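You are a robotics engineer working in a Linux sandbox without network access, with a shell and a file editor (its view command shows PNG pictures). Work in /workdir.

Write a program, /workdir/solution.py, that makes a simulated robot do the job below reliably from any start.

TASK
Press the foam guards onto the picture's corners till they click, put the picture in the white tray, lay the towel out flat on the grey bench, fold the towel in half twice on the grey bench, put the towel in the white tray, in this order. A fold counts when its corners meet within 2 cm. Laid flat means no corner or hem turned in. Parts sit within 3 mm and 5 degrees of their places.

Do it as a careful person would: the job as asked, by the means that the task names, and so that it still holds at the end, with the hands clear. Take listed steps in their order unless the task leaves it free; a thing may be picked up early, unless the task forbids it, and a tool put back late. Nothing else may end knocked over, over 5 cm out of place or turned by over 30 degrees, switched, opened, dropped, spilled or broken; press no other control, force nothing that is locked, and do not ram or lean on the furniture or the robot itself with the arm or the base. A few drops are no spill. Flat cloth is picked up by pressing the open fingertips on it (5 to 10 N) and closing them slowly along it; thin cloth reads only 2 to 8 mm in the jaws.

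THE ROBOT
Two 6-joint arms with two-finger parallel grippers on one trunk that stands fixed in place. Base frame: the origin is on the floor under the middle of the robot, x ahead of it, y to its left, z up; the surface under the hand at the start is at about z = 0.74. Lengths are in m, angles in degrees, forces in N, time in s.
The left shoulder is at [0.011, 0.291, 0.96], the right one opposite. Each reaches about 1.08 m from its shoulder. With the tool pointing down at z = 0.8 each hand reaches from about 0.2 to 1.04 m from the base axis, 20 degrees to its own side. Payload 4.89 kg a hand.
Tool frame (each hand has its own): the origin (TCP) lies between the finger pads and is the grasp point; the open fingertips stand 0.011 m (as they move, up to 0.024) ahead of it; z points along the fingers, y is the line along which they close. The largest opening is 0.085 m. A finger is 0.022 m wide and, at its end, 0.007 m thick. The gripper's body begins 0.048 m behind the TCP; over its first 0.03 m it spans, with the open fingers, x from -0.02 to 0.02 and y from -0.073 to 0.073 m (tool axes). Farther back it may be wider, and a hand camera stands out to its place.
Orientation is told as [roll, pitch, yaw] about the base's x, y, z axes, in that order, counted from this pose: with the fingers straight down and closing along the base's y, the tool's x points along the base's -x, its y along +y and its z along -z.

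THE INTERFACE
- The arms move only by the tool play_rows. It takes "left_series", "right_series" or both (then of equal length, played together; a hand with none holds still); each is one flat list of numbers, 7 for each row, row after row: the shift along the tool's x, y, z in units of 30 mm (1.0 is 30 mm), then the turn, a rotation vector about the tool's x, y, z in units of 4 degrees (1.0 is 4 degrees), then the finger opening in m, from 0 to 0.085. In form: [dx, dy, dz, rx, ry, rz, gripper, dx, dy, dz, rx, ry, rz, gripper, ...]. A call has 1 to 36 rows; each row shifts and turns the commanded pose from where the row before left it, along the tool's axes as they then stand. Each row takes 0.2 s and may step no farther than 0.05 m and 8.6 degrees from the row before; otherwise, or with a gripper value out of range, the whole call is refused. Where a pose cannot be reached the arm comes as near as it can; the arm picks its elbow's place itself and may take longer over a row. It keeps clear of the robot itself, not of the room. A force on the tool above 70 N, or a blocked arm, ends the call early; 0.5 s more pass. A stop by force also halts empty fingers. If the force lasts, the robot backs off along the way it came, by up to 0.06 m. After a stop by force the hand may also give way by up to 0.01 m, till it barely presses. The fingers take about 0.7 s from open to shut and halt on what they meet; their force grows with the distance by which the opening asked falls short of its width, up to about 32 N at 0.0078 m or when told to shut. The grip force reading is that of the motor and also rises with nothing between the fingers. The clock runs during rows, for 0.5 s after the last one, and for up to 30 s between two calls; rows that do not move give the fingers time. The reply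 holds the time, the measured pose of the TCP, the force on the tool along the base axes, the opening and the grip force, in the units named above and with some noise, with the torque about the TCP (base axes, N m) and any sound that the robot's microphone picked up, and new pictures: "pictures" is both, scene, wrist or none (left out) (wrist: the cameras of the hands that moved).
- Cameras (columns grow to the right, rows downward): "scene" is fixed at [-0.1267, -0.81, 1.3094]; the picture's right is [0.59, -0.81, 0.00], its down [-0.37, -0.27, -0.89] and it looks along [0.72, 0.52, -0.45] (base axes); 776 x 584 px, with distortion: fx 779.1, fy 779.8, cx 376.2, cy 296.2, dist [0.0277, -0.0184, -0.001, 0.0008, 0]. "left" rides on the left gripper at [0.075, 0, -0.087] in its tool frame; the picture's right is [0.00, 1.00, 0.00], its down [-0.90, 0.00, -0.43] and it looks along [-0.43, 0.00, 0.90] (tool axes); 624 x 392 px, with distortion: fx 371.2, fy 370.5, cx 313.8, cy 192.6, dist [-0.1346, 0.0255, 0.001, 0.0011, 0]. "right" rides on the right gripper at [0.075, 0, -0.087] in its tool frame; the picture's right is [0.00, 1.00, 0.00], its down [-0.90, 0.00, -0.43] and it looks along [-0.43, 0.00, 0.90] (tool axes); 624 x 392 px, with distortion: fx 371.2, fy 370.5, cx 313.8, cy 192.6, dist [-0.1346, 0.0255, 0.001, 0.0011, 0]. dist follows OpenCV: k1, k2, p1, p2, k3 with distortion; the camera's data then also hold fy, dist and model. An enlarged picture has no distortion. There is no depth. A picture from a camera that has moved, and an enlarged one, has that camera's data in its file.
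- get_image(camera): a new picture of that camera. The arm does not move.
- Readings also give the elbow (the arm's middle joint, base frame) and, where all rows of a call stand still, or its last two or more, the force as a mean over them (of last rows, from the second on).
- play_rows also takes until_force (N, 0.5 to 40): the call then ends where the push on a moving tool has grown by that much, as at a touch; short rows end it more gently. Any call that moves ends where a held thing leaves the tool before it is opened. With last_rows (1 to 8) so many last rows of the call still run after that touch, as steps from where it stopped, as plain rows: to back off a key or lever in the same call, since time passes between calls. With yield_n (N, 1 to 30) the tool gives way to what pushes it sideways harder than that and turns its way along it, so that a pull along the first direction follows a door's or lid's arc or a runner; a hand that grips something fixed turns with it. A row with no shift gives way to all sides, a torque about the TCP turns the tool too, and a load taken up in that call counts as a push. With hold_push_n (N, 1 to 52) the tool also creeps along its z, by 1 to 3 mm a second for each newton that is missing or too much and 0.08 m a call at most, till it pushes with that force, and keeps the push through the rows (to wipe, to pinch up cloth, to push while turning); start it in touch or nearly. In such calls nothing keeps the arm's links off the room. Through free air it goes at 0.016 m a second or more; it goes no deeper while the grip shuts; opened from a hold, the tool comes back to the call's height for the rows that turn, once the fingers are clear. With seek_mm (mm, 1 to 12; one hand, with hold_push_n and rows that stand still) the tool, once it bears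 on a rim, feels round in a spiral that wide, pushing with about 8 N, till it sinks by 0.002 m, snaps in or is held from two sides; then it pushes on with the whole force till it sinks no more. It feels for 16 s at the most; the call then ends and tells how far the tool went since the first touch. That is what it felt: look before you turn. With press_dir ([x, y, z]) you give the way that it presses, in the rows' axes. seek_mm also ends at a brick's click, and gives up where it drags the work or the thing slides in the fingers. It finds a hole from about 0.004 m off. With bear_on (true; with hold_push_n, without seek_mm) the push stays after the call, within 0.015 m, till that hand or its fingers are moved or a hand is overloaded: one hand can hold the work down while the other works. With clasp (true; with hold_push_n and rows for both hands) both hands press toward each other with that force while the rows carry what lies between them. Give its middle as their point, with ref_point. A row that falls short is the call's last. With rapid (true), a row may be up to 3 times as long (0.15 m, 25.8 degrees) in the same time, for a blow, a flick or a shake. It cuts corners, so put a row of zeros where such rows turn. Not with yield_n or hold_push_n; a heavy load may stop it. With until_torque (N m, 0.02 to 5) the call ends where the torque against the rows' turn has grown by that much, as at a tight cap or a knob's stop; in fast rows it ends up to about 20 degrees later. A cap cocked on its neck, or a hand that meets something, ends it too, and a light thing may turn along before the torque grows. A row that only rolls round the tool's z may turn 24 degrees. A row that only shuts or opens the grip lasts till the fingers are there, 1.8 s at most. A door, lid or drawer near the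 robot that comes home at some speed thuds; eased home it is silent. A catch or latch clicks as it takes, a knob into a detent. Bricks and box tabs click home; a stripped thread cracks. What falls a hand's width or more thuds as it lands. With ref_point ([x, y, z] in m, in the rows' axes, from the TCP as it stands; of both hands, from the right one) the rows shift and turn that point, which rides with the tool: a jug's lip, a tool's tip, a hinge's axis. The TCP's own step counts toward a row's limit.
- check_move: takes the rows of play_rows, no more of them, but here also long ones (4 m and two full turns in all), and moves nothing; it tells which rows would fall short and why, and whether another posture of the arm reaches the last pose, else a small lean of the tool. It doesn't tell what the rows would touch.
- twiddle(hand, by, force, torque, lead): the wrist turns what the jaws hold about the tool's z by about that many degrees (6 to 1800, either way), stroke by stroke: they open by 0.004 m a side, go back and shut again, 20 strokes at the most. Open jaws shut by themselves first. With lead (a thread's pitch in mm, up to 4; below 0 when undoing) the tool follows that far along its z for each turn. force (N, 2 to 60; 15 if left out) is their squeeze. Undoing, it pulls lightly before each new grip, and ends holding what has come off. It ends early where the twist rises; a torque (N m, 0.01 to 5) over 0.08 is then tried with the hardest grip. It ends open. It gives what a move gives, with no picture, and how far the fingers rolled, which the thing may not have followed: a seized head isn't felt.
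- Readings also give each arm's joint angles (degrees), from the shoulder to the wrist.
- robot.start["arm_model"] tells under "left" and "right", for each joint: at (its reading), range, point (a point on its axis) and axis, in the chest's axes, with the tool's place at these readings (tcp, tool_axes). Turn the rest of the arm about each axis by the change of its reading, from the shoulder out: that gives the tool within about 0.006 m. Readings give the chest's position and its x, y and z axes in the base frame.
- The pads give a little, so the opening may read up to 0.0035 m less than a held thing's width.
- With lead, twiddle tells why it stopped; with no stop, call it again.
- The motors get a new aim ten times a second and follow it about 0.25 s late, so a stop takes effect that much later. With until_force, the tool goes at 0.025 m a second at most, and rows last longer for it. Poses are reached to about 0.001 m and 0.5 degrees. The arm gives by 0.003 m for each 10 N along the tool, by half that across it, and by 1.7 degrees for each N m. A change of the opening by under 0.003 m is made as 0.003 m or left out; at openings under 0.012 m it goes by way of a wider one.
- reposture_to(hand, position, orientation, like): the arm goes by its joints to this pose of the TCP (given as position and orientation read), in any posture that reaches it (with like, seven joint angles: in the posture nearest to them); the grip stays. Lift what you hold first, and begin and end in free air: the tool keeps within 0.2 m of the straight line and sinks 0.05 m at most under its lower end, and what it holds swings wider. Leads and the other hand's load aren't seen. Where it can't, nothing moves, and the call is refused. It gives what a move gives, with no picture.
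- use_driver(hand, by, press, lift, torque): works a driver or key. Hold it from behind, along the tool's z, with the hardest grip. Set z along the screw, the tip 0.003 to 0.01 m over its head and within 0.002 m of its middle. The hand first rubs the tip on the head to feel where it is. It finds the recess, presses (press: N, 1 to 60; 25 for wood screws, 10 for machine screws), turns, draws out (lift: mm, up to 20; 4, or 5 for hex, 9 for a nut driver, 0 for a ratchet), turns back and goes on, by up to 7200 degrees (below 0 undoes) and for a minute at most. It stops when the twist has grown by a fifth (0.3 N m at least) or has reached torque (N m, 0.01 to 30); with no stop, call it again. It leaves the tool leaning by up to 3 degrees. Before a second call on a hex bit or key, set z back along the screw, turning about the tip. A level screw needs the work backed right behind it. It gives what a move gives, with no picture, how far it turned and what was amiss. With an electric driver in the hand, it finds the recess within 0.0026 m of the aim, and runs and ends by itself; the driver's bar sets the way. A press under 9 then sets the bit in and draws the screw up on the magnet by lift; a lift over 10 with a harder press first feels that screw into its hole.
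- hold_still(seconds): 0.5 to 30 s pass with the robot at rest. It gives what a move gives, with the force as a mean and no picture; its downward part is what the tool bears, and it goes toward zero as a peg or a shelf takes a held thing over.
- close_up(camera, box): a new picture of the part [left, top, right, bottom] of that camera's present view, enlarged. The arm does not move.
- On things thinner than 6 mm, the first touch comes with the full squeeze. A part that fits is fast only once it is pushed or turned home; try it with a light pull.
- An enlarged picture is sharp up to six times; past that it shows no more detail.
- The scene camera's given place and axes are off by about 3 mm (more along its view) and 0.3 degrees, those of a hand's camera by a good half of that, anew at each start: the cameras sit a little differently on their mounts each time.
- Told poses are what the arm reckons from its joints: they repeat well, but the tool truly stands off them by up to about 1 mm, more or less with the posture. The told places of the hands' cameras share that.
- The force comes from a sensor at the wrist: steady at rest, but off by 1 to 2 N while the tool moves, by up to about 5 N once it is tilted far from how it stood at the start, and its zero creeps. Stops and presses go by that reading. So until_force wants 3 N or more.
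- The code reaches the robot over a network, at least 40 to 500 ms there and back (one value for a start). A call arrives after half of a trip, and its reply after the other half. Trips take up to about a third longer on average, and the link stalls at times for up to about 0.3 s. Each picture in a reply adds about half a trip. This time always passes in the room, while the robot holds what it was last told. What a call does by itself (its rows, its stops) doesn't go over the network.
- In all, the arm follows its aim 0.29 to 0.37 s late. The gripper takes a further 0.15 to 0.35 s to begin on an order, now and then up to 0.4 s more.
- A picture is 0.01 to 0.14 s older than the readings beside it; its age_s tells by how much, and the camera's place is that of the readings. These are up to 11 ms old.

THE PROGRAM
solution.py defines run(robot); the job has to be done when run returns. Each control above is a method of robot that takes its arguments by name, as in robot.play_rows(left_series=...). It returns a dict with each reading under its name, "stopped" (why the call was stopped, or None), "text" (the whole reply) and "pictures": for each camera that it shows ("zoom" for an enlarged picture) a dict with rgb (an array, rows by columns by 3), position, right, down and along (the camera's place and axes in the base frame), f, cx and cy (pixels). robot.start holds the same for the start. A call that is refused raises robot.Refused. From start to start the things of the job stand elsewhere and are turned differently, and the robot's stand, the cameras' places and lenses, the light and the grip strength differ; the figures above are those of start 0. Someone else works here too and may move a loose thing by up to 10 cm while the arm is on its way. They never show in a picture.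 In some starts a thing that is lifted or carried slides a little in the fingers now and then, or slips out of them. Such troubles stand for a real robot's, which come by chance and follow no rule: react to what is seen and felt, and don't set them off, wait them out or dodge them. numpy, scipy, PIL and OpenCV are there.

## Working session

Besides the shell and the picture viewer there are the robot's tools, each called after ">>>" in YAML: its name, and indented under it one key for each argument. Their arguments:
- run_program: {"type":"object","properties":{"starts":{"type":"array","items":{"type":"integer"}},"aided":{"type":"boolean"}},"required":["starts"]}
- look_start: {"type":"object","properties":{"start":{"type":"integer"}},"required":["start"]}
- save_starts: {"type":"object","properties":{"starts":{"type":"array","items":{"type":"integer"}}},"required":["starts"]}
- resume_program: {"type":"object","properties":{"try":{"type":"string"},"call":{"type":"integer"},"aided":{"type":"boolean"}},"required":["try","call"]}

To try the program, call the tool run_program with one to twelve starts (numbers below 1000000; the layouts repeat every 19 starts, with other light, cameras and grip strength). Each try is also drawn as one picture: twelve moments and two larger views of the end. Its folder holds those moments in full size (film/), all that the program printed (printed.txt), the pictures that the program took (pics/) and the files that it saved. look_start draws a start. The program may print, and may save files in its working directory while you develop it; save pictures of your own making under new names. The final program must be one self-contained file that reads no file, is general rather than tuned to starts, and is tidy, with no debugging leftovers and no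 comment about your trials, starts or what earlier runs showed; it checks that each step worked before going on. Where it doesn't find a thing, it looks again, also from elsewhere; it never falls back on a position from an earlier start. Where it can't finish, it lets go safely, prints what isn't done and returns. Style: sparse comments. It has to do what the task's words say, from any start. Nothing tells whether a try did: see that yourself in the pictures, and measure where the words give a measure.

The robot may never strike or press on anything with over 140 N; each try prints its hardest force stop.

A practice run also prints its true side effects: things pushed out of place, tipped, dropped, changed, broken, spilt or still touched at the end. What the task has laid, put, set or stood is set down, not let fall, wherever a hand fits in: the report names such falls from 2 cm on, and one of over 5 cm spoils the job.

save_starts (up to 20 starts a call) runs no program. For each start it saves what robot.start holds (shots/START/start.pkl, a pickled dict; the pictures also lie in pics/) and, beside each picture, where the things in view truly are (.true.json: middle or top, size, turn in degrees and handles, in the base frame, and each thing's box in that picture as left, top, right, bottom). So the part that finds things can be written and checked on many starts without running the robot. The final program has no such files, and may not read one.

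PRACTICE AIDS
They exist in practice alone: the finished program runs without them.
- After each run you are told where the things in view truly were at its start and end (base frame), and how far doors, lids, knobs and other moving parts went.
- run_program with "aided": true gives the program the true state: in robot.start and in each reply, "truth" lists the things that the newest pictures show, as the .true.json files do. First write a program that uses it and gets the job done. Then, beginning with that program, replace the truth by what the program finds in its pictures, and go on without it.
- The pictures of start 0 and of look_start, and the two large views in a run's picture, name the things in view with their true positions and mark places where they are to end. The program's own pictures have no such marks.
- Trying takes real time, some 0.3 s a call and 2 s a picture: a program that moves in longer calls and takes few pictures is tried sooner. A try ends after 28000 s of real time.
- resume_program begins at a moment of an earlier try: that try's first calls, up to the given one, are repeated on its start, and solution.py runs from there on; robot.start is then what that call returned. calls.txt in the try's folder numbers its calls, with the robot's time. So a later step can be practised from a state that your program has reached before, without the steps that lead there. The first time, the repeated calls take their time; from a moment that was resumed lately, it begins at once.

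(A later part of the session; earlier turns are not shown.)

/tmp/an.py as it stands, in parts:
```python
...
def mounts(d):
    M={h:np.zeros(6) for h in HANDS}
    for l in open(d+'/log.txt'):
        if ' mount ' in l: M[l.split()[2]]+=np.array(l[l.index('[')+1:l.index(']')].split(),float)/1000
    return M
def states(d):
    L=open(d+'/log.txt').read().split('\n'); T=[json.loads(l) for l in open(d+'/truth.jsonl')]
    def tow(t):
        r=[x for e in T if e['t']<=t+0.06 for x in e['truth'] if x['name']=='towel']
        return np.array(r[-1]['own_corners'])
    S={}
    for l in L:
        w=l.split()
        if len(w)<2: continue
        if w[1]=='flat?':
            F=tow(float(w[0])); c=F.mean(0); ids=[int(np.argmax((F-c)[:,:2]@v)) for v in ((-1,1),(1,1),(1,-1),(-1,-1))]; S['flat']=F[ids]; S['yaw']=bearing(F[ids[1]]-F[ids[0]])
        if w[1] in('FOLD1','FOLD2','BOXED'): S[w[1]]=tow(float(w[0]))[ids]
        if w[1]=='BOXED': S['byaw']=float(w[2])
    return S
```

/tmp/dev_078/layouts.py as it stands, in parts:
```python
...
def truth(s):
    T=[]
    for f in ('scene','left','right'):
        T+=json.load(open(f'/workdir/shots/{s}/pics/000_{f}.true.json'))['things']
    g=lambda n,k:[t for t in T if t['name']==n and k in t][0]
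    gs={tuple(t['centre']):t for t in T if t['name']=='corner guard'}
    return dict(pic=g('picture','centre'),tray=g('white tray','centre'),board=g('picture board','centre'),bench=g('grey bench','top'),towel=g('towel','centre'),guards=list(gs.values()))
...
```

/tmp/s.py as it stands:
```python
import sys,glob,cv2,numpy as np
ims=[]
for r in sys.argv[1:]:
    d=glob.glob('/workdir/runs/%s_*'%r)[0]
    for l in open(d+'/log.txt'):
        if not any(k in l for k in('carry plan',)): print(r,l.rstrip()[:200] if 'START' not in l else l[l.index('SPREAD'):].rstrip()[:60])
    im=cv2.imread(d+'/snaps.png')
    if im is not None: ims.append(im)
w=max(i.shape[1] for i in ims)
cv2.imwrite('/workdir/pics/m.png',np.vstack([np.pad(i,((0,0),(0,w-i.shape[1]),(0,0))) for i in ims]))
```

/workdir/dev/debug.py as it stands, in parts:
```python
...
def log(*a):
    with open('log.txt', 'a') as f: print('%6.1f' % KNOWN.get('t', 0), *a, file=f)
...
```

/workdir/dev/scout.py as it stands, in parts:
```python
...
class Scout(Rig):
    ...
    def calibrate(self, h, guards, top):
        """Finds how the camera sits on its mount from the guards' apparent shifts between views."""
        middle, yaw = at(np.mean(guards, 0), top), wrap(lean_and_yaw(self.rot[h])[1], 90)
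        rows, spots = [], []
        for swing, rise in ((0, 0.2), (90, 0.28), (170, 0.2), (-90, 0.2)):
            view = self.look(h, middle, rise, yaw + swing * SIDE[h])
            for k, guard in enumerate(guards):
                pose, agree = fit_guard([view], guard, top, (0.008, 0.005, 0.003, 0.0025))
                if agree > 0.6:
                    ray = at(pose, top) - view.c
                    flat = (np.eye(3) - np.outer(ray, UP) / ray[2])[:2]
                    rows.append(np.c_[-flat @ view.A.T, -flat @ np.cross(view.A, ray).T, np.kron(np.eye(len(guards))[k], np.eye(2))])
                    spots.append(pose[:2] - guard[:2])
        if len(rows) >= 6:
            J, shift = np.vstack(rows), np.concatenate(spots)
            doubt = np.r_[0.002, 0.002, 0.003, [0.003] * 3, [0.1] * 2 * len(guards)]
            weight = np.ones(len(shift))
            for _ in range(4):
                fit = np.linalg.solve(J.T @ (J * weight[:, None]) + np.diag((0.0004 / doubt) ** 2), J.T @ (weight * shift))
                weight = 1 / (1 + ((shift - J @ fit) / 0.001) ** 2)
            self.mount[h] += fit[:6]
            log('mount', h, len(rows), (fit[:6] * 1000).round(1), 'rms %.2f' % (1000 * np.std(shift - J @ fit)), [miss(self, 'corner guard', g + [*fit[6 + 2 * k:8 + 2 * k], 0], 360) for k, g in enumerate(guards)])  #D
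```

View /workdir/pics/m.png

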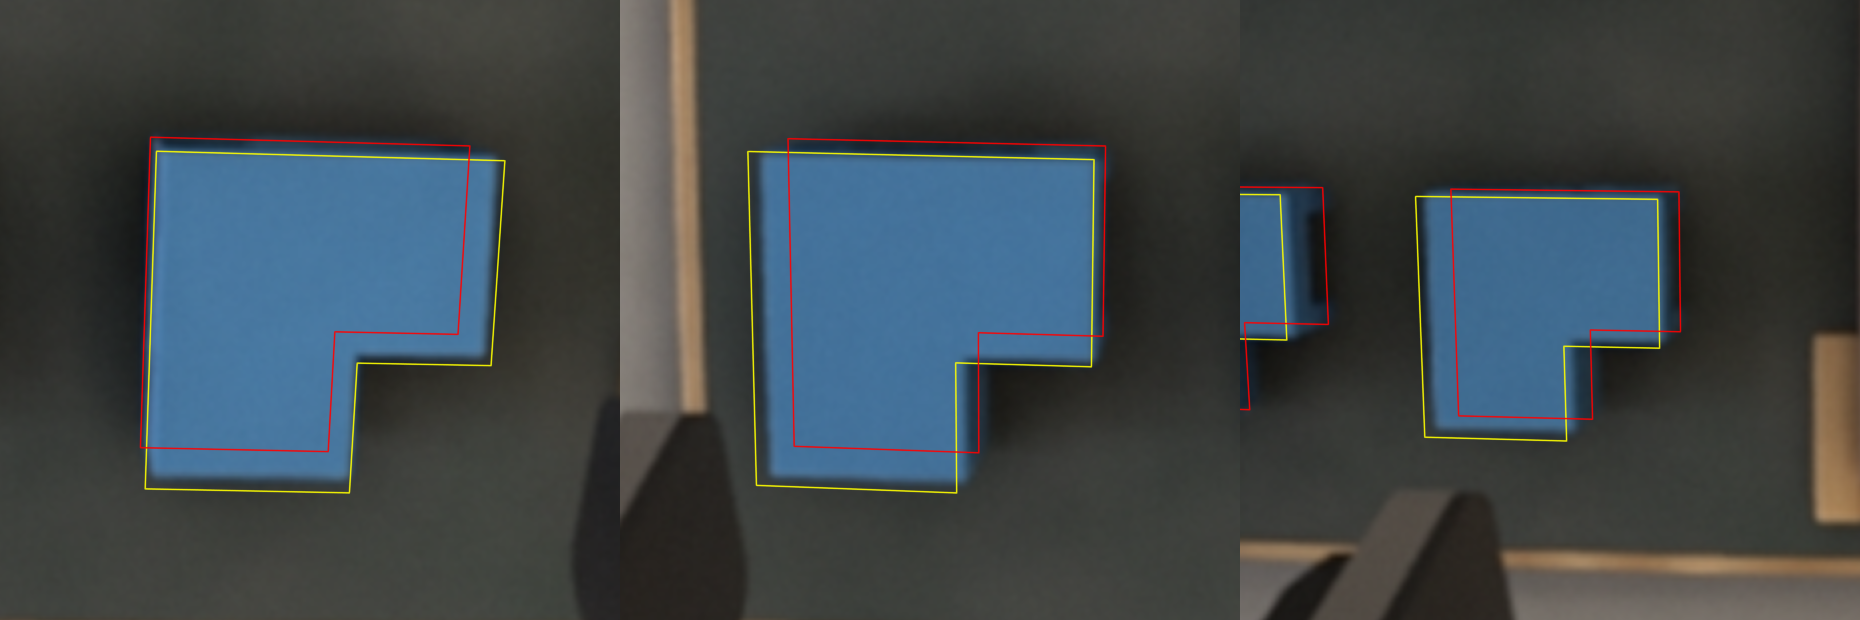

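```bash
cd /workdir && cat > /tmp/gs.py <<'E'
exec(open('/tmp/an.py').read())
import pickle
out=[]
for d in sorted(sum((glob.glob('/workdir/runs/%s_*'%r) for r in ('067','071','073','078','080')),[])):
    T=[json.loads(l) for l in open(d+'/truth.jsonl')]; S=sorted({f[:f.rindex('_')+1] for f in glob.glob(d+'/pics/*.png')})
    L=[l for l in open(d+'/log.txt').read().split('\n') if re.match(r' *[0-9]+\.[0-9] ',l)]
    if not any(' frame ' in l for l in L): continue
    print(d[-12:],len(T),len(S),end='; ')
    E=[]
    for e,s in zip(T,S):
        if e['t']>450: break
        G=[(*x['centre'][:2],x['yaw'],x['centre'][2]+0.0095,x.get('tilt',0)) for x in e['truth'] if x['name']=='corner guard']; F=[(*x['centre'][:2],x['yaw']) for x in e['truth'] if x['name']=='picture']
        tags=[l for l in L if abs(float(l.split()[0])-e['t'])<0.06 and ' ! ' not in l]
        E.append(dict(t=e['t'],stem=s,G=np.array(G),F=np.array(F),tags=[l.split()[1] for l in tags],lines=tags))
    out.append((d,E))
pickle.dump(out,open('/tmp/gs.pkl','wb'))
for e in out[-3][1][:14]: print(e['t'],e['stem'][-4:],len(e['G']),e['tags'])
E
python3 /tmp/gs.py
```

```text
/067_start17 172 53; /067_start19 200 56; /067_start21 160 51; /067_start23 216 58; /067_start24 219 55; /067_start25 168 50; /067_start26 157 52; /067_start27 167 52; /067_start31 111 43; /067_start32 156 49; /067_start35 167 52; /067_start37 161 51; /073_start20 116 41; /073_start22 482 104; /073_start28 410 95; /073_start33 333 82; /073_start38 341 85; /073_start40 365 82; /073_start42 360 85; /073_start45 326 89; /073_start46 336 81; /073_start48 85 28; /073_start49 428 89; /073_start54 362 86; /078_start57 310 66; /078_start58 220 66; /078_start59 92 33; /078_start60 158 50; /078_start61 233 62; /078_start62 169 51; /078_start63 352 81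; /078_start64 491 106; /078_start65 166 50; /078_start67 169 52; /078_start68 174 52; /078_start69 83 31; /080_start66 247 63; /080_start70 300 69; /080_start71 297 79; /080_start72 434 89; /080_start73 253 63; /080_start74 287 71; /080_start75 450 91; /080_start76 364 82; /080_start78 386 86; /080_start83 149 63; /080_start87 328 76; /080_start88 273 63; 0.0 000_ 4 []
1.9 001_ 4 []
4.5 002_ 4 ['survey']
15.8 003_ 4 []
20.5 005_ 4 []
24.3 006_ 4 []
27.8 008_ 4 []
35.9 009_ 4 ['mount']
37.7 011_ 4 ['frame']
45.0 012_ 4 ['guard']
46.0 017_ 4 []
47.4 027_ 4 []
49.9 029_ 4 ['grip']
53.0 034_ 4 ['over']
```

```bash
cd /workdir && wc -l dev/*.py && cat dev/build.sh && cat dev/debug.py && cat /tmp/ed.py
```

```text
    60 dev/base.py
    39 dev/cam.py
   139 dev/cloth.py
    34 dev/data.py
    57 dev/debug.py
    30 dev/e1.py
    89 dev/e10.py
    30 dev/e11.py
    11 dev/e12.py
    38 dev/e13.py
    35 dev/e14.py
    36 dev/e15.py
    17 dev/e16.py
     5 dev/e17.py
    17 dev/e18.py
    15 dev/e19.py
    19 dev/e2.py
    28 dev/e20.py
    21 dev/e21.py
    38 dev/e22.py
    41 dev/e23.py
    42 dev/e24.py
    15 dev/e25.py
    39 dev/e26.py
    23 dev/e27.py
    48 dev/e28.py
    20 dev/e29.py
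    33 dev/e3.py
    53 dev/e30.py
    23 dev/e31.py
    40 dev/e32.py
    46 dev/e33.py
    29 dev/e34.py
    48 dev/e35.py
    18 dev/e36.py
    28 dev/e37.py
    47 dev/e38.py
    47 dev/e39.py
     6 dev/e4.py
    25 dev/e40.py
    14 dev/e41.py
    10 dev/e42.py
    12 dev/e43.py
    35 dev/e5.py
    23 dev/e6.py
    34 dev/e7.py
    44 dev/e8.py
    82 dev/e9.py
    43 dev/exp.py
    33 dev/fake.py
    21 dev/kcheck.py
    60 dev/kin.py
    76 dev/lab.py
    25 dev/layouts.py
    20 dev/main.py
    13 dev/mont.py
     1 dev/par.py
   118 dev/rig.py
   463 dev/rigid.py
    56 dev/scout.py
   187 dev/see.py
   413 dev/soft.py
    78 dev/things.py
    11 dev/util.py
  3301 total
#!/bin/bash
# build.sh [final]
cd /workdir/dev
parts="base kin rig see things cloth scout rigid soft main"
python3 - "$1" $parts <<'P'
import sys,os,re
final=sys.argv[1]=='final'; out=[]
for p in sys.argv[2:]:
    if os.path.exists(p+'.py'): out.append(open(p+'.py').read().strip('\n'))
    if p=='base' and not final: out.append(open('debug.py').read().strip('\n'))
s='\n\n\n'.join(out)+'\n'
if final: s=''.join(l for l in s.splitlines(True) if not l.rstrip().endswith('#D'))
open('/workdir/solution.py','w').write(s)
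P
python3 -m py_compile /workdir/solution.py && wc -l /workdir/solution.py
import json, time
np.set_printoptions(suppress=True, linewidth=200, legacy='1.25')
KNOWN = {'force': 1}
def log(*a):
    with open('log.txt', 'a') as f: print('%6.1f' % KNOWN.get('t', 0), *a, file=f)
def absorb(r):
    KNOWN['t'] = r['t']; names = {}
    for t in r.get('truth') or []:
        t = dict(t)
        if t['name'] == 'picture board' and 'centre' not in t: t['centre'] = t['top']
        t.setdefault('centre', t.get('top')); names.setdefault(t['name'], []).append(t)
    KNOWN.update(names)
    if names:
        with open('truth.jsonl', 'a') as f: f.write(json.dumps({'t': r['t'], 'n': KNOWN.get('n', 0), 'truth': r['truth']}) + '\n')
def trace(g, way, options):
    r = g.last; KNOWN['n'] = KNOWN.get('n', 0) + 1; absorb(r)
    extra = ' | '.join(l for l in r['text'].split('\n') if not l.startswith(('left_', 'right_', 'chest', 't:', 'left joints', 'right joints', 'stops so far', 'picture', 'truth', 'hardest press')))
    if extra and not ('until_force' in options and 'as much as was asked' in extra and 'heard' not in extra): log('  !', KNOWN['n'], extra[:230])
def miss(g, name, p, per=180):
    if name not in KNOWN: return '-'
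    t = min(KNOWN[name], key=lambda t: apart(t['centre'], p)); c = t['centre']
    return '(%.1f %.1f %.1f)' % ((p[0] - c[0]) * 1000, (p[1] - c[1]) * 1000, wrap(p[2] - t['yaw'], per))
def fact(g, name):
    return [{k: v for k, v in t.items() if k in ('centre', 'yaw', 'tilt', 'foot_top_z')} for t in KNOWN.get(name, [])]
def mm(v): return (np.asarray(v)[..., :2] * 1000).round().astype(int).tolist()
def own():
    return np.array(KNOWN['towel'][0]['own_corners']) if 'towel' in KNOWN else np.zeros((4, 3))
def towel_fact():
    if 'towel' not in KNOWN: return '-'
    t = KNOWN['towel'][0]; return 'open %.2f top %.3f' % (t['lies_open'], t['top_z'])
def spread(yaw=0):
    C = own(); k = np.argsort(C[:, 2]); return 'SPREAD %.0f' % (1000 * max(apart(a, b) for a in C for b in C)), 'REL', (((C[[1, 0, 3]] - C[2]) @ turn(UP, yaw)) * 1000).round().astype(int).tolist()
def nearguard(p):
    return min(KNOWN['corner guard'], key=lambda t: apart(t['centre'], p)) if 'corner guard' in KNOWN else None
def inhand(g, side):
    p, R = g.measured('left'); t = nearguard(p)
    if t is None: return '-'
    return 'inhand %s' % ((((np.array(t['centre']) - p) @ R) - (0.007, 0, GUARD_GRIP + 0.0095)) * 1000).round().astype(int).tolist()
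def trueseat(frame, k):
    t = KNOWN['picture'][0]; return seat(np.array([*t['centre'][:2], frame[2] + wrap(t['yaw'] - frame[2], 180)]), k)
def seatmiss(frame, k):
    return mm(seat(frame, k) - trueseat(frame, k)) if 'picture' in KNOWN else '-'
def truemiss(k, frame):
    if 'picture' not in KNOWN: return '-'
    s = trueseat(frame, k); t = nearguard(s); return 'true', mm(np.array(t['centre']) - s), round(1000 * (t['centre'][2] - 0.773))
def stack(g): return ((own()[[2, 1, 0, 3]] - g.tip('right')) @ g.rot['right'] * 1000).round().astype(int).tolist()
def note(tag, **v):
    v = {k: np.asarray(x).tolist() if x is not None else None for k, x in v.items()}
    with open('data.jsonl', 'a') as f: f.write(json.dumps(dict(v, tag=tag, t=KNOWN['t'], own=own().tolist(), pic=KNOWN.get('n', 0))) + '\n')
def ids(corners): KNOWN['ids'] = [int(np.linalg.norm(own() - corners[k], axis=1).argmin()) for k in (3, 2, 1, 0)]; return KNOWN['ids']
def rel(yaw):
    C = own()[KNOWN.get('ids', [0, 1, 2, 3])]; return 'SPREAD %.0f' % (1000 * max(apart(a, b) for a in C for b in C)), mm((C[1:] - C[0]) @ turn(UP, yaw))
def film(job, tag, pose):
    if KNOWN.get('film'):
        job.go({h: () for h in HANDS}, pictures='wrist'); C = own()[KNOWN['ids']]
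        log('  ', tag, [job.gap(h) for h in HANDS], [round(job.force(h)[2]) for h in HANDS], 'L1', mm(local(pose, C[0])), round(C[0, 2] * 1000 - 740), ((C[1:] - C[0]) @ turn(UP, pose[2]) * 1000).round().astype(int).tolist(), 'tip', mm(local(pose, job.tip('left'))))
        ssnap(job, tag, at(pose, job.tip('left')[2]))
def sub(f,a,b,n=1):
    f='/workdir/dev/'+f; s=open(f).read(); assert s.count(a)>=1,(f,a); open(f,'w').write(s.replace(a,b) if n==0 else s.replace(a,b,n))
def cut(f,a,b,new):
    f='/workdir/dev/'+f; s=open(f).read(); i=s.index(a); j=len(s) if b is None else s.index(b,i); open(f,'w').write(s[:i]+new+s[j:])
```

```bash
cd /workdir && cat dev/base.py dev/things.py
```

```text
import itertools
import math
from collections import namedtuple

import cv2
import numpy as np
from scipy.ndimage import distance_transform_edt, gaussian_filter1d, map_coordinates, minimum_filter1d
from scipy.spatial.transform import Rotation as Rot

HOME = np.diag([-1.0, 1.0, -1.0])
X, Y, UP = np.eye(3)
OPEN = 0.085
HANDS = ('left', 'right')
SIDE = {'left': 1.0, 'right': -1.0}
OTHER = {'left': 'right', 'right': 'left'}
LENS = np.array([0.075, 0, -0.087])


def unit(v):
    v = np.asarray(v, float)
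    return v / (np.linalg.norm(v) + 1e-12)


def wrap(a, period=360.0):
    return (a + period / 2) % period - period / 2


def heading(a):
    return np.array([math.cos(math.radians(a)), math.sin(math.radians(a)), 0.0])


def bearing(v):
    return math.degrees(math.atan2(v[1], v[0]))


def turn(axis, a):
    return Rot.from_rotvec(unit(axis) * math.radians(a)).as_matrix()


def down(yaw, pitch=0.0, roll=0.0):
    return Rot.from_euler('xyz', [roll, pitch, yaw], degrees=True).as_matrix() @ HOME


def tilt(R, way, angle):
    """Leans the tool so that the fingers point partly along the way."""
    return turn(np.cross(way, UP), angle) @ R


def at(p, z):
    return np.array([p[0], p[1], z], float)


def apart(a, b):
    return math.hypot(a[0] - b[0], a[1] - b[1])


def lean_and_yaw(R):
    axis = np.cross(-UP, R[:, 2])
    lean = unit(axis) * math.atan2(np.linalg.norm(axis), -R[2, 2])
    return lean, bearing(Rot.from_rotvec(-lean).apply(-R[:, 0]))
BENCH = 0.74
BOARD_TOP, BOARD_SIZE = BENCH + 0.014, (0.22, 0.34)
TRAY_FLOOR, TRAY_RIM, TRAY_SIZE = BENCH + 0.004, BENCH + 0.055, (0.23, 0.29)
FRAME_SIZE, FRAME_HEIGHT, FRAME_GRIP, BAR = (0.17, 0.13), 0.02, 0.0305, 0.018
GUARD_HEIGHT, GUARD_CAP, GUARD_GRIP, GUARD_BEVEL = 0.019, 0.008, 0.0105, 0.0028
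GUARD_TOPS = np.array([BOARD_TOP, BENCH, BOARD_TOP + FRAME_HEIGHT]) + GUARD_HEIGHT
GUARD = np.array([[-24, -24], [24, -24], [24, 5], [5, 5], [5, 24], [-24, 24]]) / 1000


def sides(outline, top, foot, trim):
    edges = []
    for a, b in zip(outline, np.roll(outline, -1, 0)):
        edges.append((a + unit(b - a) * trim, b - unit(b - a) * trim, top, foot))
    return edges


def rings(size, *bands):
    return [(oblong(size[0] + 2 * out, size[1] + 2 * out), label) for out, label in bands]


def fit_frame(views, pose, foot=BOARD_TOP):
    top = foot + FRAME_HEIGHT
    outer = sides(oblong(*FRAME_SIZE), top, foot, 0.036)
    inner = sides(oblong(FRAME_SIZE[0] - 2 * BAR, FRAME_SIZE[1] - 2 * BAR)[::-1], top, top - 0.005, 0.003)
    pose, agree = refine(views, 'rusty', pose, outer + inner, (0.006, 0.004), 0.15, 'plain')
    return refine(views, 'rusty', pose, outer, (0.002, 0.002), 0.15, 'plain')[0], agree


def find_frame(views, centre, half, foot=BOARD_TOP):
    chart = Chart(views, centre, half, 0.003, foot + 0.016)
    shape = rings(FRAME_SIZE, (0.012, AROUND), (0, BODY), (-BAR, AROUND))
    (pose, score), = search(chart, *chart.draw('brown', 'plain'), shape, np.arange(0, 180, 3.0))
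    pose, agree = fit_frame(views, pose, foot)
    return pose if score > 0.3 and agree > 0.45 else None


def fit_guard(views, pose, top, reaches=(0.005, 0.003, 0.0015), squash=(1, 1)):
    edges = sides(GUARD * squash, top, top - GUARD_HEIGHT, 0.002)
    for k in (1, 4):
        a, b = edges[k][:2]
        edges[k] = (a + unit(b - a) * 0.006, b - unit(b - a) * 0.006, top, top - GUARD_CAP)
    return refine(views, 'cool', pose, edges, reaches, 0.1)


def find_guards(views, centre, half, top):
    chart = Chart(views, centre, half, 0.002, top - 0.004)
    found = search(chart, *chart.draw('blue'), [(oblong(0.06, 0.06), AROUND), (GUARD, BODY)], np.arange(0, 360, 9.0), 6)
    fits = [fit_guard(views, pose, top) for pose, score in found if score > 0.45]
    return [pose for pose, agree in fits if agree > 0.55]


def find_board(views, centre, half, front=0):
    chart = Chart(views, centre, half, 0.004, BOARD_TOP)
    slate, seen = chart.draw('slate', 'bare')
    a, b = BOARD_SIZE
    shape = rings(BOARD_SIZE, (0.016, AROUND), (-0.004, BODY), (-0.02, EITHER))
    (pose, score), = search(chart, slate, seen * (chart.P[..., 0] > front), shape, np.arange(0, 180, 3.0))
    pose, _ = refine(views, 'dark', pose, sides(oblong(a - 0.007, b - 0.007), BOARD_TOP, BOARD_TOP, 0.01), (0.012, 0.006, 0.004), 0.08, 'bare')
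    return pose if score > 0.25 else None


def find_tray(views, centre, half):
    """The tray is known by the thin bright line of its rim."""
    shape = rings(TRAY_SIZE, (0.024, AROUND), (0.008, EITHER), (0.001, BODY), (-0.005, EITHER), (-0.012, AROUND), (-0.03, EITHER))
    chart = Chart(views, centre, half, 0.004, TRAY_RIM)
    line, seen = chart.draw('line', 'bare')
    (pose, score), = search(chart, cv2.dilate(line, np.ones((3, 3))), seen, shape, np.arange(0, 180, 3.0))
    pose, agree = refine(views, 'line', pose, sides(oblong(*TRAY_SIZE), TRAY_RIM, TRAY_RIM, 0.01), (0.008, 0.005), 0.1, 'bare')
    return pose if score > 0.35 and agree > 0.6 else None


def find_front(views):
    """The x of the bench's front edge."""
    chart = Chart(views, (0.45, -0.1), (0.4, 0.5), 0.004, BENCH)
    grey, seen = chart.draw('grey')
    solid = cv2.erode(np.uint8((grey > 0.5) | (seen == 0)), np.ones((12, 5), np.uint8), anchor=(2, 0)) * seen
    first = solid.argmax(0)[solid.any(0)]
    return chart.point((np.percentile(first, 35), 0))[0] + 0.009 if len(first) > 50 else None
```

```bash
cd /workdir && cat dev/rig.py dev/see.py
```

```text
class Rig:
    """Plays straight moves for one or both hands and keeps track of the commanded poses."""

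    def __init__(self, robot):
        self.robot = robot
        self.last = robot.start
        self.front = 0.2
        self.grip = {h: OPEN for h in HANDS}
        self.pos, self.rot, self.heard, self.cut = {}, {}, '', False
        for h in HANDS:
            self.pos[h], self.rot[h] = self.measured(h)

    def measured(self, h):
        o = self.last[h + '_orientation']
        return np.array(self.last[h + '_position'], float), down(o[2], o[1], o[0])

    def gap(self, h):
        return self.last[h + '_finger_gap']

    def squeeze(self, h):
        return self.last[h + '_finger_force']

    def force(self, h):
        return np.array(self.last[h + '_force'], float)

    def follow(self, h, slack):
        p, R = self.measured(h)
        push = -self.force(h) @ R[:, 2]
        if push > 3:
            p = p + 0.0003 * push * R[:, 2]
        if np.linalg.norm(p - self.pos[h]) > slack:
            self.pos[h] = p
        if Rot.from_matrix(R.T @ self.rot[h]).magnitude() > 8 * slack:
            self.rot[h] = R

    def path(self, legs, step):
        """A leg maps hands to (position, rotation, opening), None for no change, and may give 'rows' and 'step'."""
        hands = [h for h in HANDS if any(h in leg for leg in legs)]
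        way = {h: [(self.pos[h], self.rot[h], self.grip[h])] for h in hands}
        for leg in legs:
            n, spans = leg.get('rows', 1), {}
            for h in hands:
                p, R, _ = way[h][-1]
                q, S, grip = (a if b is None else b for a, b in zip(way[h][-1], (*leg.get(h, ()), None, None, None)))
                (lean, yaw), (lean1, yaw1) = lean_and_yaw(R), lean_and_yaw(S)
                roll = last_joint(h, q, S) - last_joint(h, p, R)
                spin = wrap(yaw1 - yaw)
                if abs(spin) > 30:
                    spin = roll + wrap(spin - roll)
                spans[h] = (p, q - p, lean, lean1 - lean, yaw, spin, grip)
                angle = math.degrees(np.linalg.norm(lean1 - lean))
                angle = math.sqrt(angle ** 2 + spin ** 2 + angle * abs(spin))
                n = max(n, math.ceil(np.linalg.norm(q - p) / leg.get('step', step)), math.ceil(angle / 8.0))
            for h, (p, dp, lean, dlean, yaw, spin, grip) in spans.items():
                for t in np.arange(1, n + 1) / n:
                    way[h].append((p + t * dp, Rot.from_rotvec(lean + t * dlean).as_matrix() @ down(yaw + t * spin), grip))
        return way

    def go(self, *legs, step=0.045, pictures='none', **options):
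        way = self.path(legs, step)
        total = len(next(iter(way.values()))) - 1
        for i in range(0, total, 36):
            end, series = min(i + 36, total), {}
            for h, poses in way.items():
                series[h + '_series'] = [
                    float(x) for (p, R, _), (q, S, grip) in zip(poses[i:end], poses[i + 1:end + 1])
                    for x in (*(R.T @ (q - p) / 0.03), *(Rot.from_matrix(R.T @ S).as_rotvec(degrees=True) / 4), grip)]
            self.last = self.robot.play_rows(pictures=pictures if end == total else 'none', **series, **options)
            self.heard += self.last['text']
            trace(self, way, options)  #D
            self.cut = bool(self.last['stopped']) or 'out of reach' in self.last['text']
            for h in way:
                self.pos[h], self.rot[h], self.grip[h] = way[h][end]
                self.follow(h, 0.0 if self.cut else 0.001 if 'hold_push_n' in options else 0.002)
            if self.cut:
                break
        return self.last

    def move(self, h, *way, **options):
        return self.go(*[{h: w} for w in way], **options)

    def room(self, way):
        """The least margin along the poses to the arms' reach, wrist stops, own bases, the room and each other."""
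        margin, links = 1.0, {}
        for h in HANDS:
            poses = way.get(h, [(self.pos[h], self.rot[h])])
            spare, roll, links[h] = arm_shape(h, np.array([w[0] for w in poses]), np.array([w[1] for w in poses]))
            if h in way:
                own = min(capsule_gap(a, b).min() for a in links[h][:2] for b in links[h][4:])
                margin = min(margin, spare.min() - 0.002, (173 - np.abs(roll).max()) / 1000, own - 0.028,
                             *(headroom(link, self.front) - 0.008 for link in links[h][3:]))
        return min(margin, min(capsule_gap(a, b).min() for a in links['left'] for b in links['right']) - 0.005)

    def ease(self, h, *poses):
        """The margin of one arm at these poses while the other is parked."""
        return self.room({h: poses, OTHER[h]: [PARK[OTHER[h]]]})

    def travel(self, goals, height=0.89, **options):
        """Goes up, over and down to the goals by the first route on which the arms have room."""
        rise = {h: (at(self.pos[h], max(self.pos[h][2], height)),) for h in HANDS if self.pos[h][2] < height and h in goals}
        over = {h: (at(p, max(p[2], height)), *rest) for h, (p, *rest) in goals.items()}
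        aside = [leg for h in HANDS if h not in goals for leg in ({h: (at(self.pos[h], max(self.pos[h][2], 0.95)),)}, {h: PARK[h]})]
        midway = {h: (at((0.52, 0.3 * SIDE[h]), over[h][0][2]), None, *goals[h][2:]) for h in goals}
        singly = [{h: over[h]} for h in goals]
        routes = [[over], aside[:1] + [dict(over, **aside[1])] if aside else singly, aside + singly[::-1],
                  aside + [midway, over], aside + [midway] + singly, aside + [midway] + singly[::-1]]
        best = (-9, None)
        for route in routes:
            legs = [rise] * bool(rise) + route + [goals] * any(p[2] < height for p, *_ in goals.values())
            margin = self.room({h: poses[1:] for h, poses in self.path(legs, 0.045).items()})
            if margin > best[0] + 0.003:
                best = (margin, legs)
            if best[0] >= 0:
                break
        if best[0] < 0: log('tight route %.3f' % best[0], {h: goals[h][0].round(2) for h in goals})  #D
        return self.go(*best[1], *[{h: () for h in goals}] * ('pictures' in options), **options)
EITHER, AROUND, BODY = range(3)


def ramp(x, low, high):
    return np.clip((x - low) / (high - low), 0, 1).astype(np.float32)


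def oblong(a, b):
    return np.array([[a, b], [-a, b], [-a, -b], [a, -b]]) / 2


def place(pose, points, z=0.0):
    """Points of a thing at pose (x, y, yaw) in the base frame."""
    points = np.asarray(points, float)
    return at(pose, 0) + points[..., :1] * heading(pose[2]) + points[..., 1:2] * heading(pose[2] + 90) + np.multiply.outer(z, UP)


def local(pose, P):
    return (np.asarray(P, float)[..., :2] - pose[:2]) @ np.array([heading(pose[2])[:2], heading(pose[2] + 90)[:2]]).T


def tip_lead(gap):
    """How far the fingertips stand ahead of the TCP."""
    return 0.011 + 0.05715 * (math.sqrt(1 - ((gap / 2 - 0.0049) / 0.05715) ** 2) - 0.753)


class View:
    """A hand camera's picture with its colours sorted out."""

    def __init__(self, pic, tool, gap, white=None, mount=np.zeros(6)):
        self.rgb = np.ascontiguousarray(pic['rgb'][..., :3]).astype(np.uint8)
        self.c = np.array(pic['position'], float)
        u, _, vt = np.linalg.svd(np.array([pic['right'], pic['down'], pic['along']], float))
        self.c += mount[:3] @ u @ vt
        self.A = Rot.from_rotvec(-mount[3:]).as_matrix() @ u @ vt
        self.K = np.array([[pic['f'], 0, pic['cx']], [0, pic.get('fy', pic['f']), pic['cy']], [0, 0, 1.0]])
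        self.dist = np.array(pic['dist'] if pic.get('dist') is not None else [0.0] * 5, float)
        self.free = self.beside_fingers(tool, gap)
        soft = cv2.GaussianBlur(self.rgb.astype(np.float32), (0, 0), 0.8) + 4
        self.white = self.bench_colour(soft) if white is None else white
        r, g, b = cv2.split(soft / self.white.astype(np.float32))
        rg, gb = np.log(r / g), np.log(g / b)
        self.light = (r + g + b) / 3
        self.warm = rg + gb
        self.cool = b - r
        self.rusty = ramp(rg, -0.08, 0.3)
        self.red = ramp(rg - gb, 0.2, 0.4)
        self.blue = ramp(self.cool, 0.4, 0.6) * ramp(self.warm, -0.4, -0.6)
        self.brown = ramp(rg, 0.05, 0.2) * (1 - self.red) * ramp(gb, 0.5, 0.4)
        self.grey = ramp(np.hypot(rg, gb), 0.2, 0.12) * ramp(self.light, 0.5, 0.72)
        near = cv2.GaussianBlur(self.red, (0, 0), 10) + 1e-4
        self.cream = ramp(self.light * near / (cv2.GaussianBlur(r * self.red, (0, 0), 10) + 2e-4), 0.88, 1.06) * (1 - self.red)
        self.dark = -self.light
        self.slate = np.maximum(ramp(self.light, 0.75, 0.6) * ramp(rg, 0.06, 0.0), self.blue)
        self.line = ramp(cv2.morphologyEx(np.log(self.light), cv2.MORPH_TOPHAT, np.ones((7, 7))), 0.02, 0.14)
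        self.bare = self.free * (cv2.morphologyEx(self.red, cv2.MORPH_CLOSE, np.ones((15, 15))) < 0.5)
        self.plain = self.bare * (cv2.dilate(self.blue, np.ones((5, 5))) < 0.5)

    def beside_fingers(self, tool, gap):
        p, R = tool
        free = np.ones(self.rgb.shape[:2], np.float32)
        tip, y = tip_lead(gap), gap / 2
        pad = [(0.013, y - 0.001, tip + 0.002), (0.013, y + 0.010, tip + 0.002), (0.013, y - 0.001, tip - 0.04), (0.013, y + 0.017, tip - 0.04)]
        link = [(0.016, y - 0.001, tip - 0.036), (0.016, y + 0.027, tip - 0.03), (0.02, 0.012 + y / 3, -0.035), (0.02, 0.045 + y * 0.7, -0.035)]
        for side in (1, -1):
            for part in (pad, link):
                uv = self.project(p + np.array([(s * a, side * b, c) for a, b, c in part for s in (1, -1)]) @ R.T, clip=False)
                cv2.fillConvexPoly(free, cv2.convexHull(np.int32(uv.round())), 0)
        return free

    def bench_colour(self, soft):
        px = soft[self.free > 0][::7]
        px = px[px.mean(1) > np.percentile(px.mean(1), 35)]
        tint = np.log(px[:, :2] / px[:, 1:])
        count, xs, ys = np.histogram2d(*tint.T, bins=50, range=[[-0.2, 0.3]] * 2)
        i, j = np.unravel_index(np.argmax(cv2.GaussianBlur(count, (0, 0), 2)), count.shape)
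        return np.median(px[np.hypot(tint[:, 0] - xs[i], tint[:, 1] - ys[j]) < 0.05], 0)

    def project(self, P, clip=True):
        q = (np.asarray(P, float) - self.c) @ self.A.T
        z = np.maximum(q[..., 2], 1e-6)
        x, y = q[..., 0] / z, q[..., 1] / z
        r2 = x * x + y * y
        k1, k2, p1, p2, k3 = self.dist
        off = ((q[..., 2] < 0.01) | (r2 > 1.6)) & clip
        r2 = np.minimum(r2, 1.6)
        k = 1 + r2 * (k1 + r2 * (k2 + r2 * k3))
        u = (x * k + 2 * p1 * x * y + p2 * (r2 + 2 * x * x)) * self.K[0, 0] + self.K[0, 2]
        v = (y * k + p1 * (r2 + 2 * y * y) + 2 * p2 * x * y) * self.K[1, 1] + self.K[1, 2]
        return np.stack([np.where(off, -1e4, u), np.where(off, -1e4, v)], -1)

    def sample(self, P, layer):
        uv = self.project(P).astype(np.float32)
        return cv2.remap(getattr(self, layer), uv[..., 0], uv[..., 1], cv2.INTER_LINEAR)


class Chart:
    """A level sheet at height z on which views are drawn; rows run along x, columns along y."""

    def __init__(self, views, centre, half, res, z):
        self.views, self.res, self.z = views, res, z
        half = np.broadcast_to(half, 2)
        self.origin = np.asarray(centre, float)[:2] - half
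        self.P = self.point(np.moveaxis(np.indices(np.int32(2 * half / res) + 1), 0, -1))

    def point(self, ij):
        xy = self.origin + np.asarray(ij, float) * self.res
        return np.concatenate([xy, np.full(xy.shape[:-1] + (1,), self.z)], -1)

    def pixels(self, P):
        return np.int32(np.round((np.asarray(P, float)[..., :2] - self.origin) / self.res))[..., ::-1].copy()

    def draw(self, layer, where='free', P=None):
        total, seen, P = 0, 0, self.P if P is None else P
        for view in self.views:
            w = (view.sample(P, where) > 0.99) * ((view.c[2] - self.z) / np.linalg.norm(P - view.c, axis=-1)) ** 8
            total, seen = total + w * view.sample(P, layer), seen + w
        return (total / np.maximum(seen, 1e-9)).astype(np.float32), (seen > 0).astype(np.float32)


def search(chart, image, seen, shape, yaws, count=1):
    """The poses at which the shape's body stands out most from its surround, each with its contrast.
    A shape is a list of outlines, the outermost first, each labelled BODY, AROUND or EITHER."""
    n = int(np.linalg.norm(shape[0][0], axis=1).max() / chart.res) + 1
    best, best_yaw = np.full(image.shape, -9.0, np.float32), np.zeros(image.shape)
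    for yaw in yaws:
        stencil = np.zeros((2 * n + 1, 2 * n + 1), np.uint8)
        for outline, label in shape:
            ij = place((0, 0, yaw), outline)[:, 1::-1] / chart.res + n
            cv2.fillPoly(stencil, [np.int32(ij * 16)], label, shift=4)
        means, share = [], 1.0
        for label in (BODY, AROUND):
            k = np.float32(stencil == label)
            k /= k.sum()
            part = np.maximum(cv2.filter2D(seen, -1, k, borderType=cv2.BORDER_CONSTANT), 1e-3)
            means.append(cv2.filter2D(image * seen, -1, k, borderType=cv2.BORDER_CONSTANT) / part)
            share = share * np.minimum(part / 0.75, 1)
        score = (means[0] - means[1]) * share
        best_yaw[score > best] = yaw
        best = np.maximum(best, score)
    found = []
    for _ in range(count):
        ij = np.unravel_index(np.argmax(best), best.shape)
        found.append((np.array([*chart.point(ij)[:2], best_yaw[ij]]), float(best[ij])))
        best[np.linalg.norm(chart.P - chart.P[ij], axis=-1) < 0.6 * np.ptp(shape[1][0], axis=0).min()] = -9
    return found


def refine(views, layer, pose, edges, reaches, least, where='free'):
    """Fits the pose to the steps down in a layer across edges (from, to, top z, foot z; the thing on their left).
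    Gives the pose and the share of the edges in sight that agree."""
    points, normals, heights = [], [], []
    for a, b, top, foot in edges:
        a, b = np.array(a, float), np.array(b, float)
        for t in np.linspace(0, 1, int(np.linalg.norm(b - a) / 0.002) + 2):
            points.append(a + t * (b - a))
            normals.append(unit([b[1] - a[1], a[0] - b[0]]))
            heights.append((top, foot))
    points, normals, heights = np.array(points), np.array(normals), np.array(heights)
    pose, agree = np.array(pose, float), 0.0
    for reach in reaches:
        n = place((0, 0, pose[2]), normals)
        offsets = np.linspace(-1, 1, 41) * (reach + 0.002)
        k = max(1, round(0.0012 / (offsets[1] - offsets[0])))
        rows, misses, weights, shown = [], [], [], 0
        for view in views:
            facing = np.sum((view.c - place(pose, points)) * n, 1) > 0
            P = place(pose, points, np.where(facing, heights[:, 1], heights[:, 0]))
            lines = P[:, None] + offsets[:, None] * n[:, None]
            profile = cv2.GaussianBlur(view.sample(lines, layer), (2 * k + 1, 1), 0)
            step = profile[:, :-2 * k] - profile[:, 2 * k:]
            peak = np.maximum(step - 0.7 * step.max(1, keepdims=True), 0) + 1e-9
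            peak *= np.abs(np.arange(step.shape[1]) - step.argmax(1)[:, None]) <= 2 * k
            clear = view.sample(lines, where).min(1) > 0.99
            shown += clear.sum()
            arm = P - at(pose, 0)
            rows.append(np.c_[n[:, :2], arm[:, 0] * n[:, 1] - arm[:, 1] * n[:, 0]])
            misses.append(peak @ offsets[k:-k] / (peak.sum(1) + 1e-12))
            weights.append(clear * ramp(step.max(1), least / 2, least * 1.5))
        J, miss, weight = np.vstack(rows), np.concatenate(misses), np.concatenate(weights)
        change = np.zeros(3)
        for scale in (reach, reach / 2, reach / 4, reach / 4):
            w = weight / (1 + ((miss - J @ change) / scale) ** 2) ** 2
            change = np.linalg.solve(J.T @ (J * w[:, None]) + np.diag([0.3, 0.3, 0.0003]), J.T @ (w * miss))
        pose += [change[0], change[1], math.degrees(change[2])]
        agree = np.sum((weight > 0.5) & (np.abs(miss - J @ change) < 0.6 * reach)) / max(shown, 0.3 * len(points))
    return pose, agree
```

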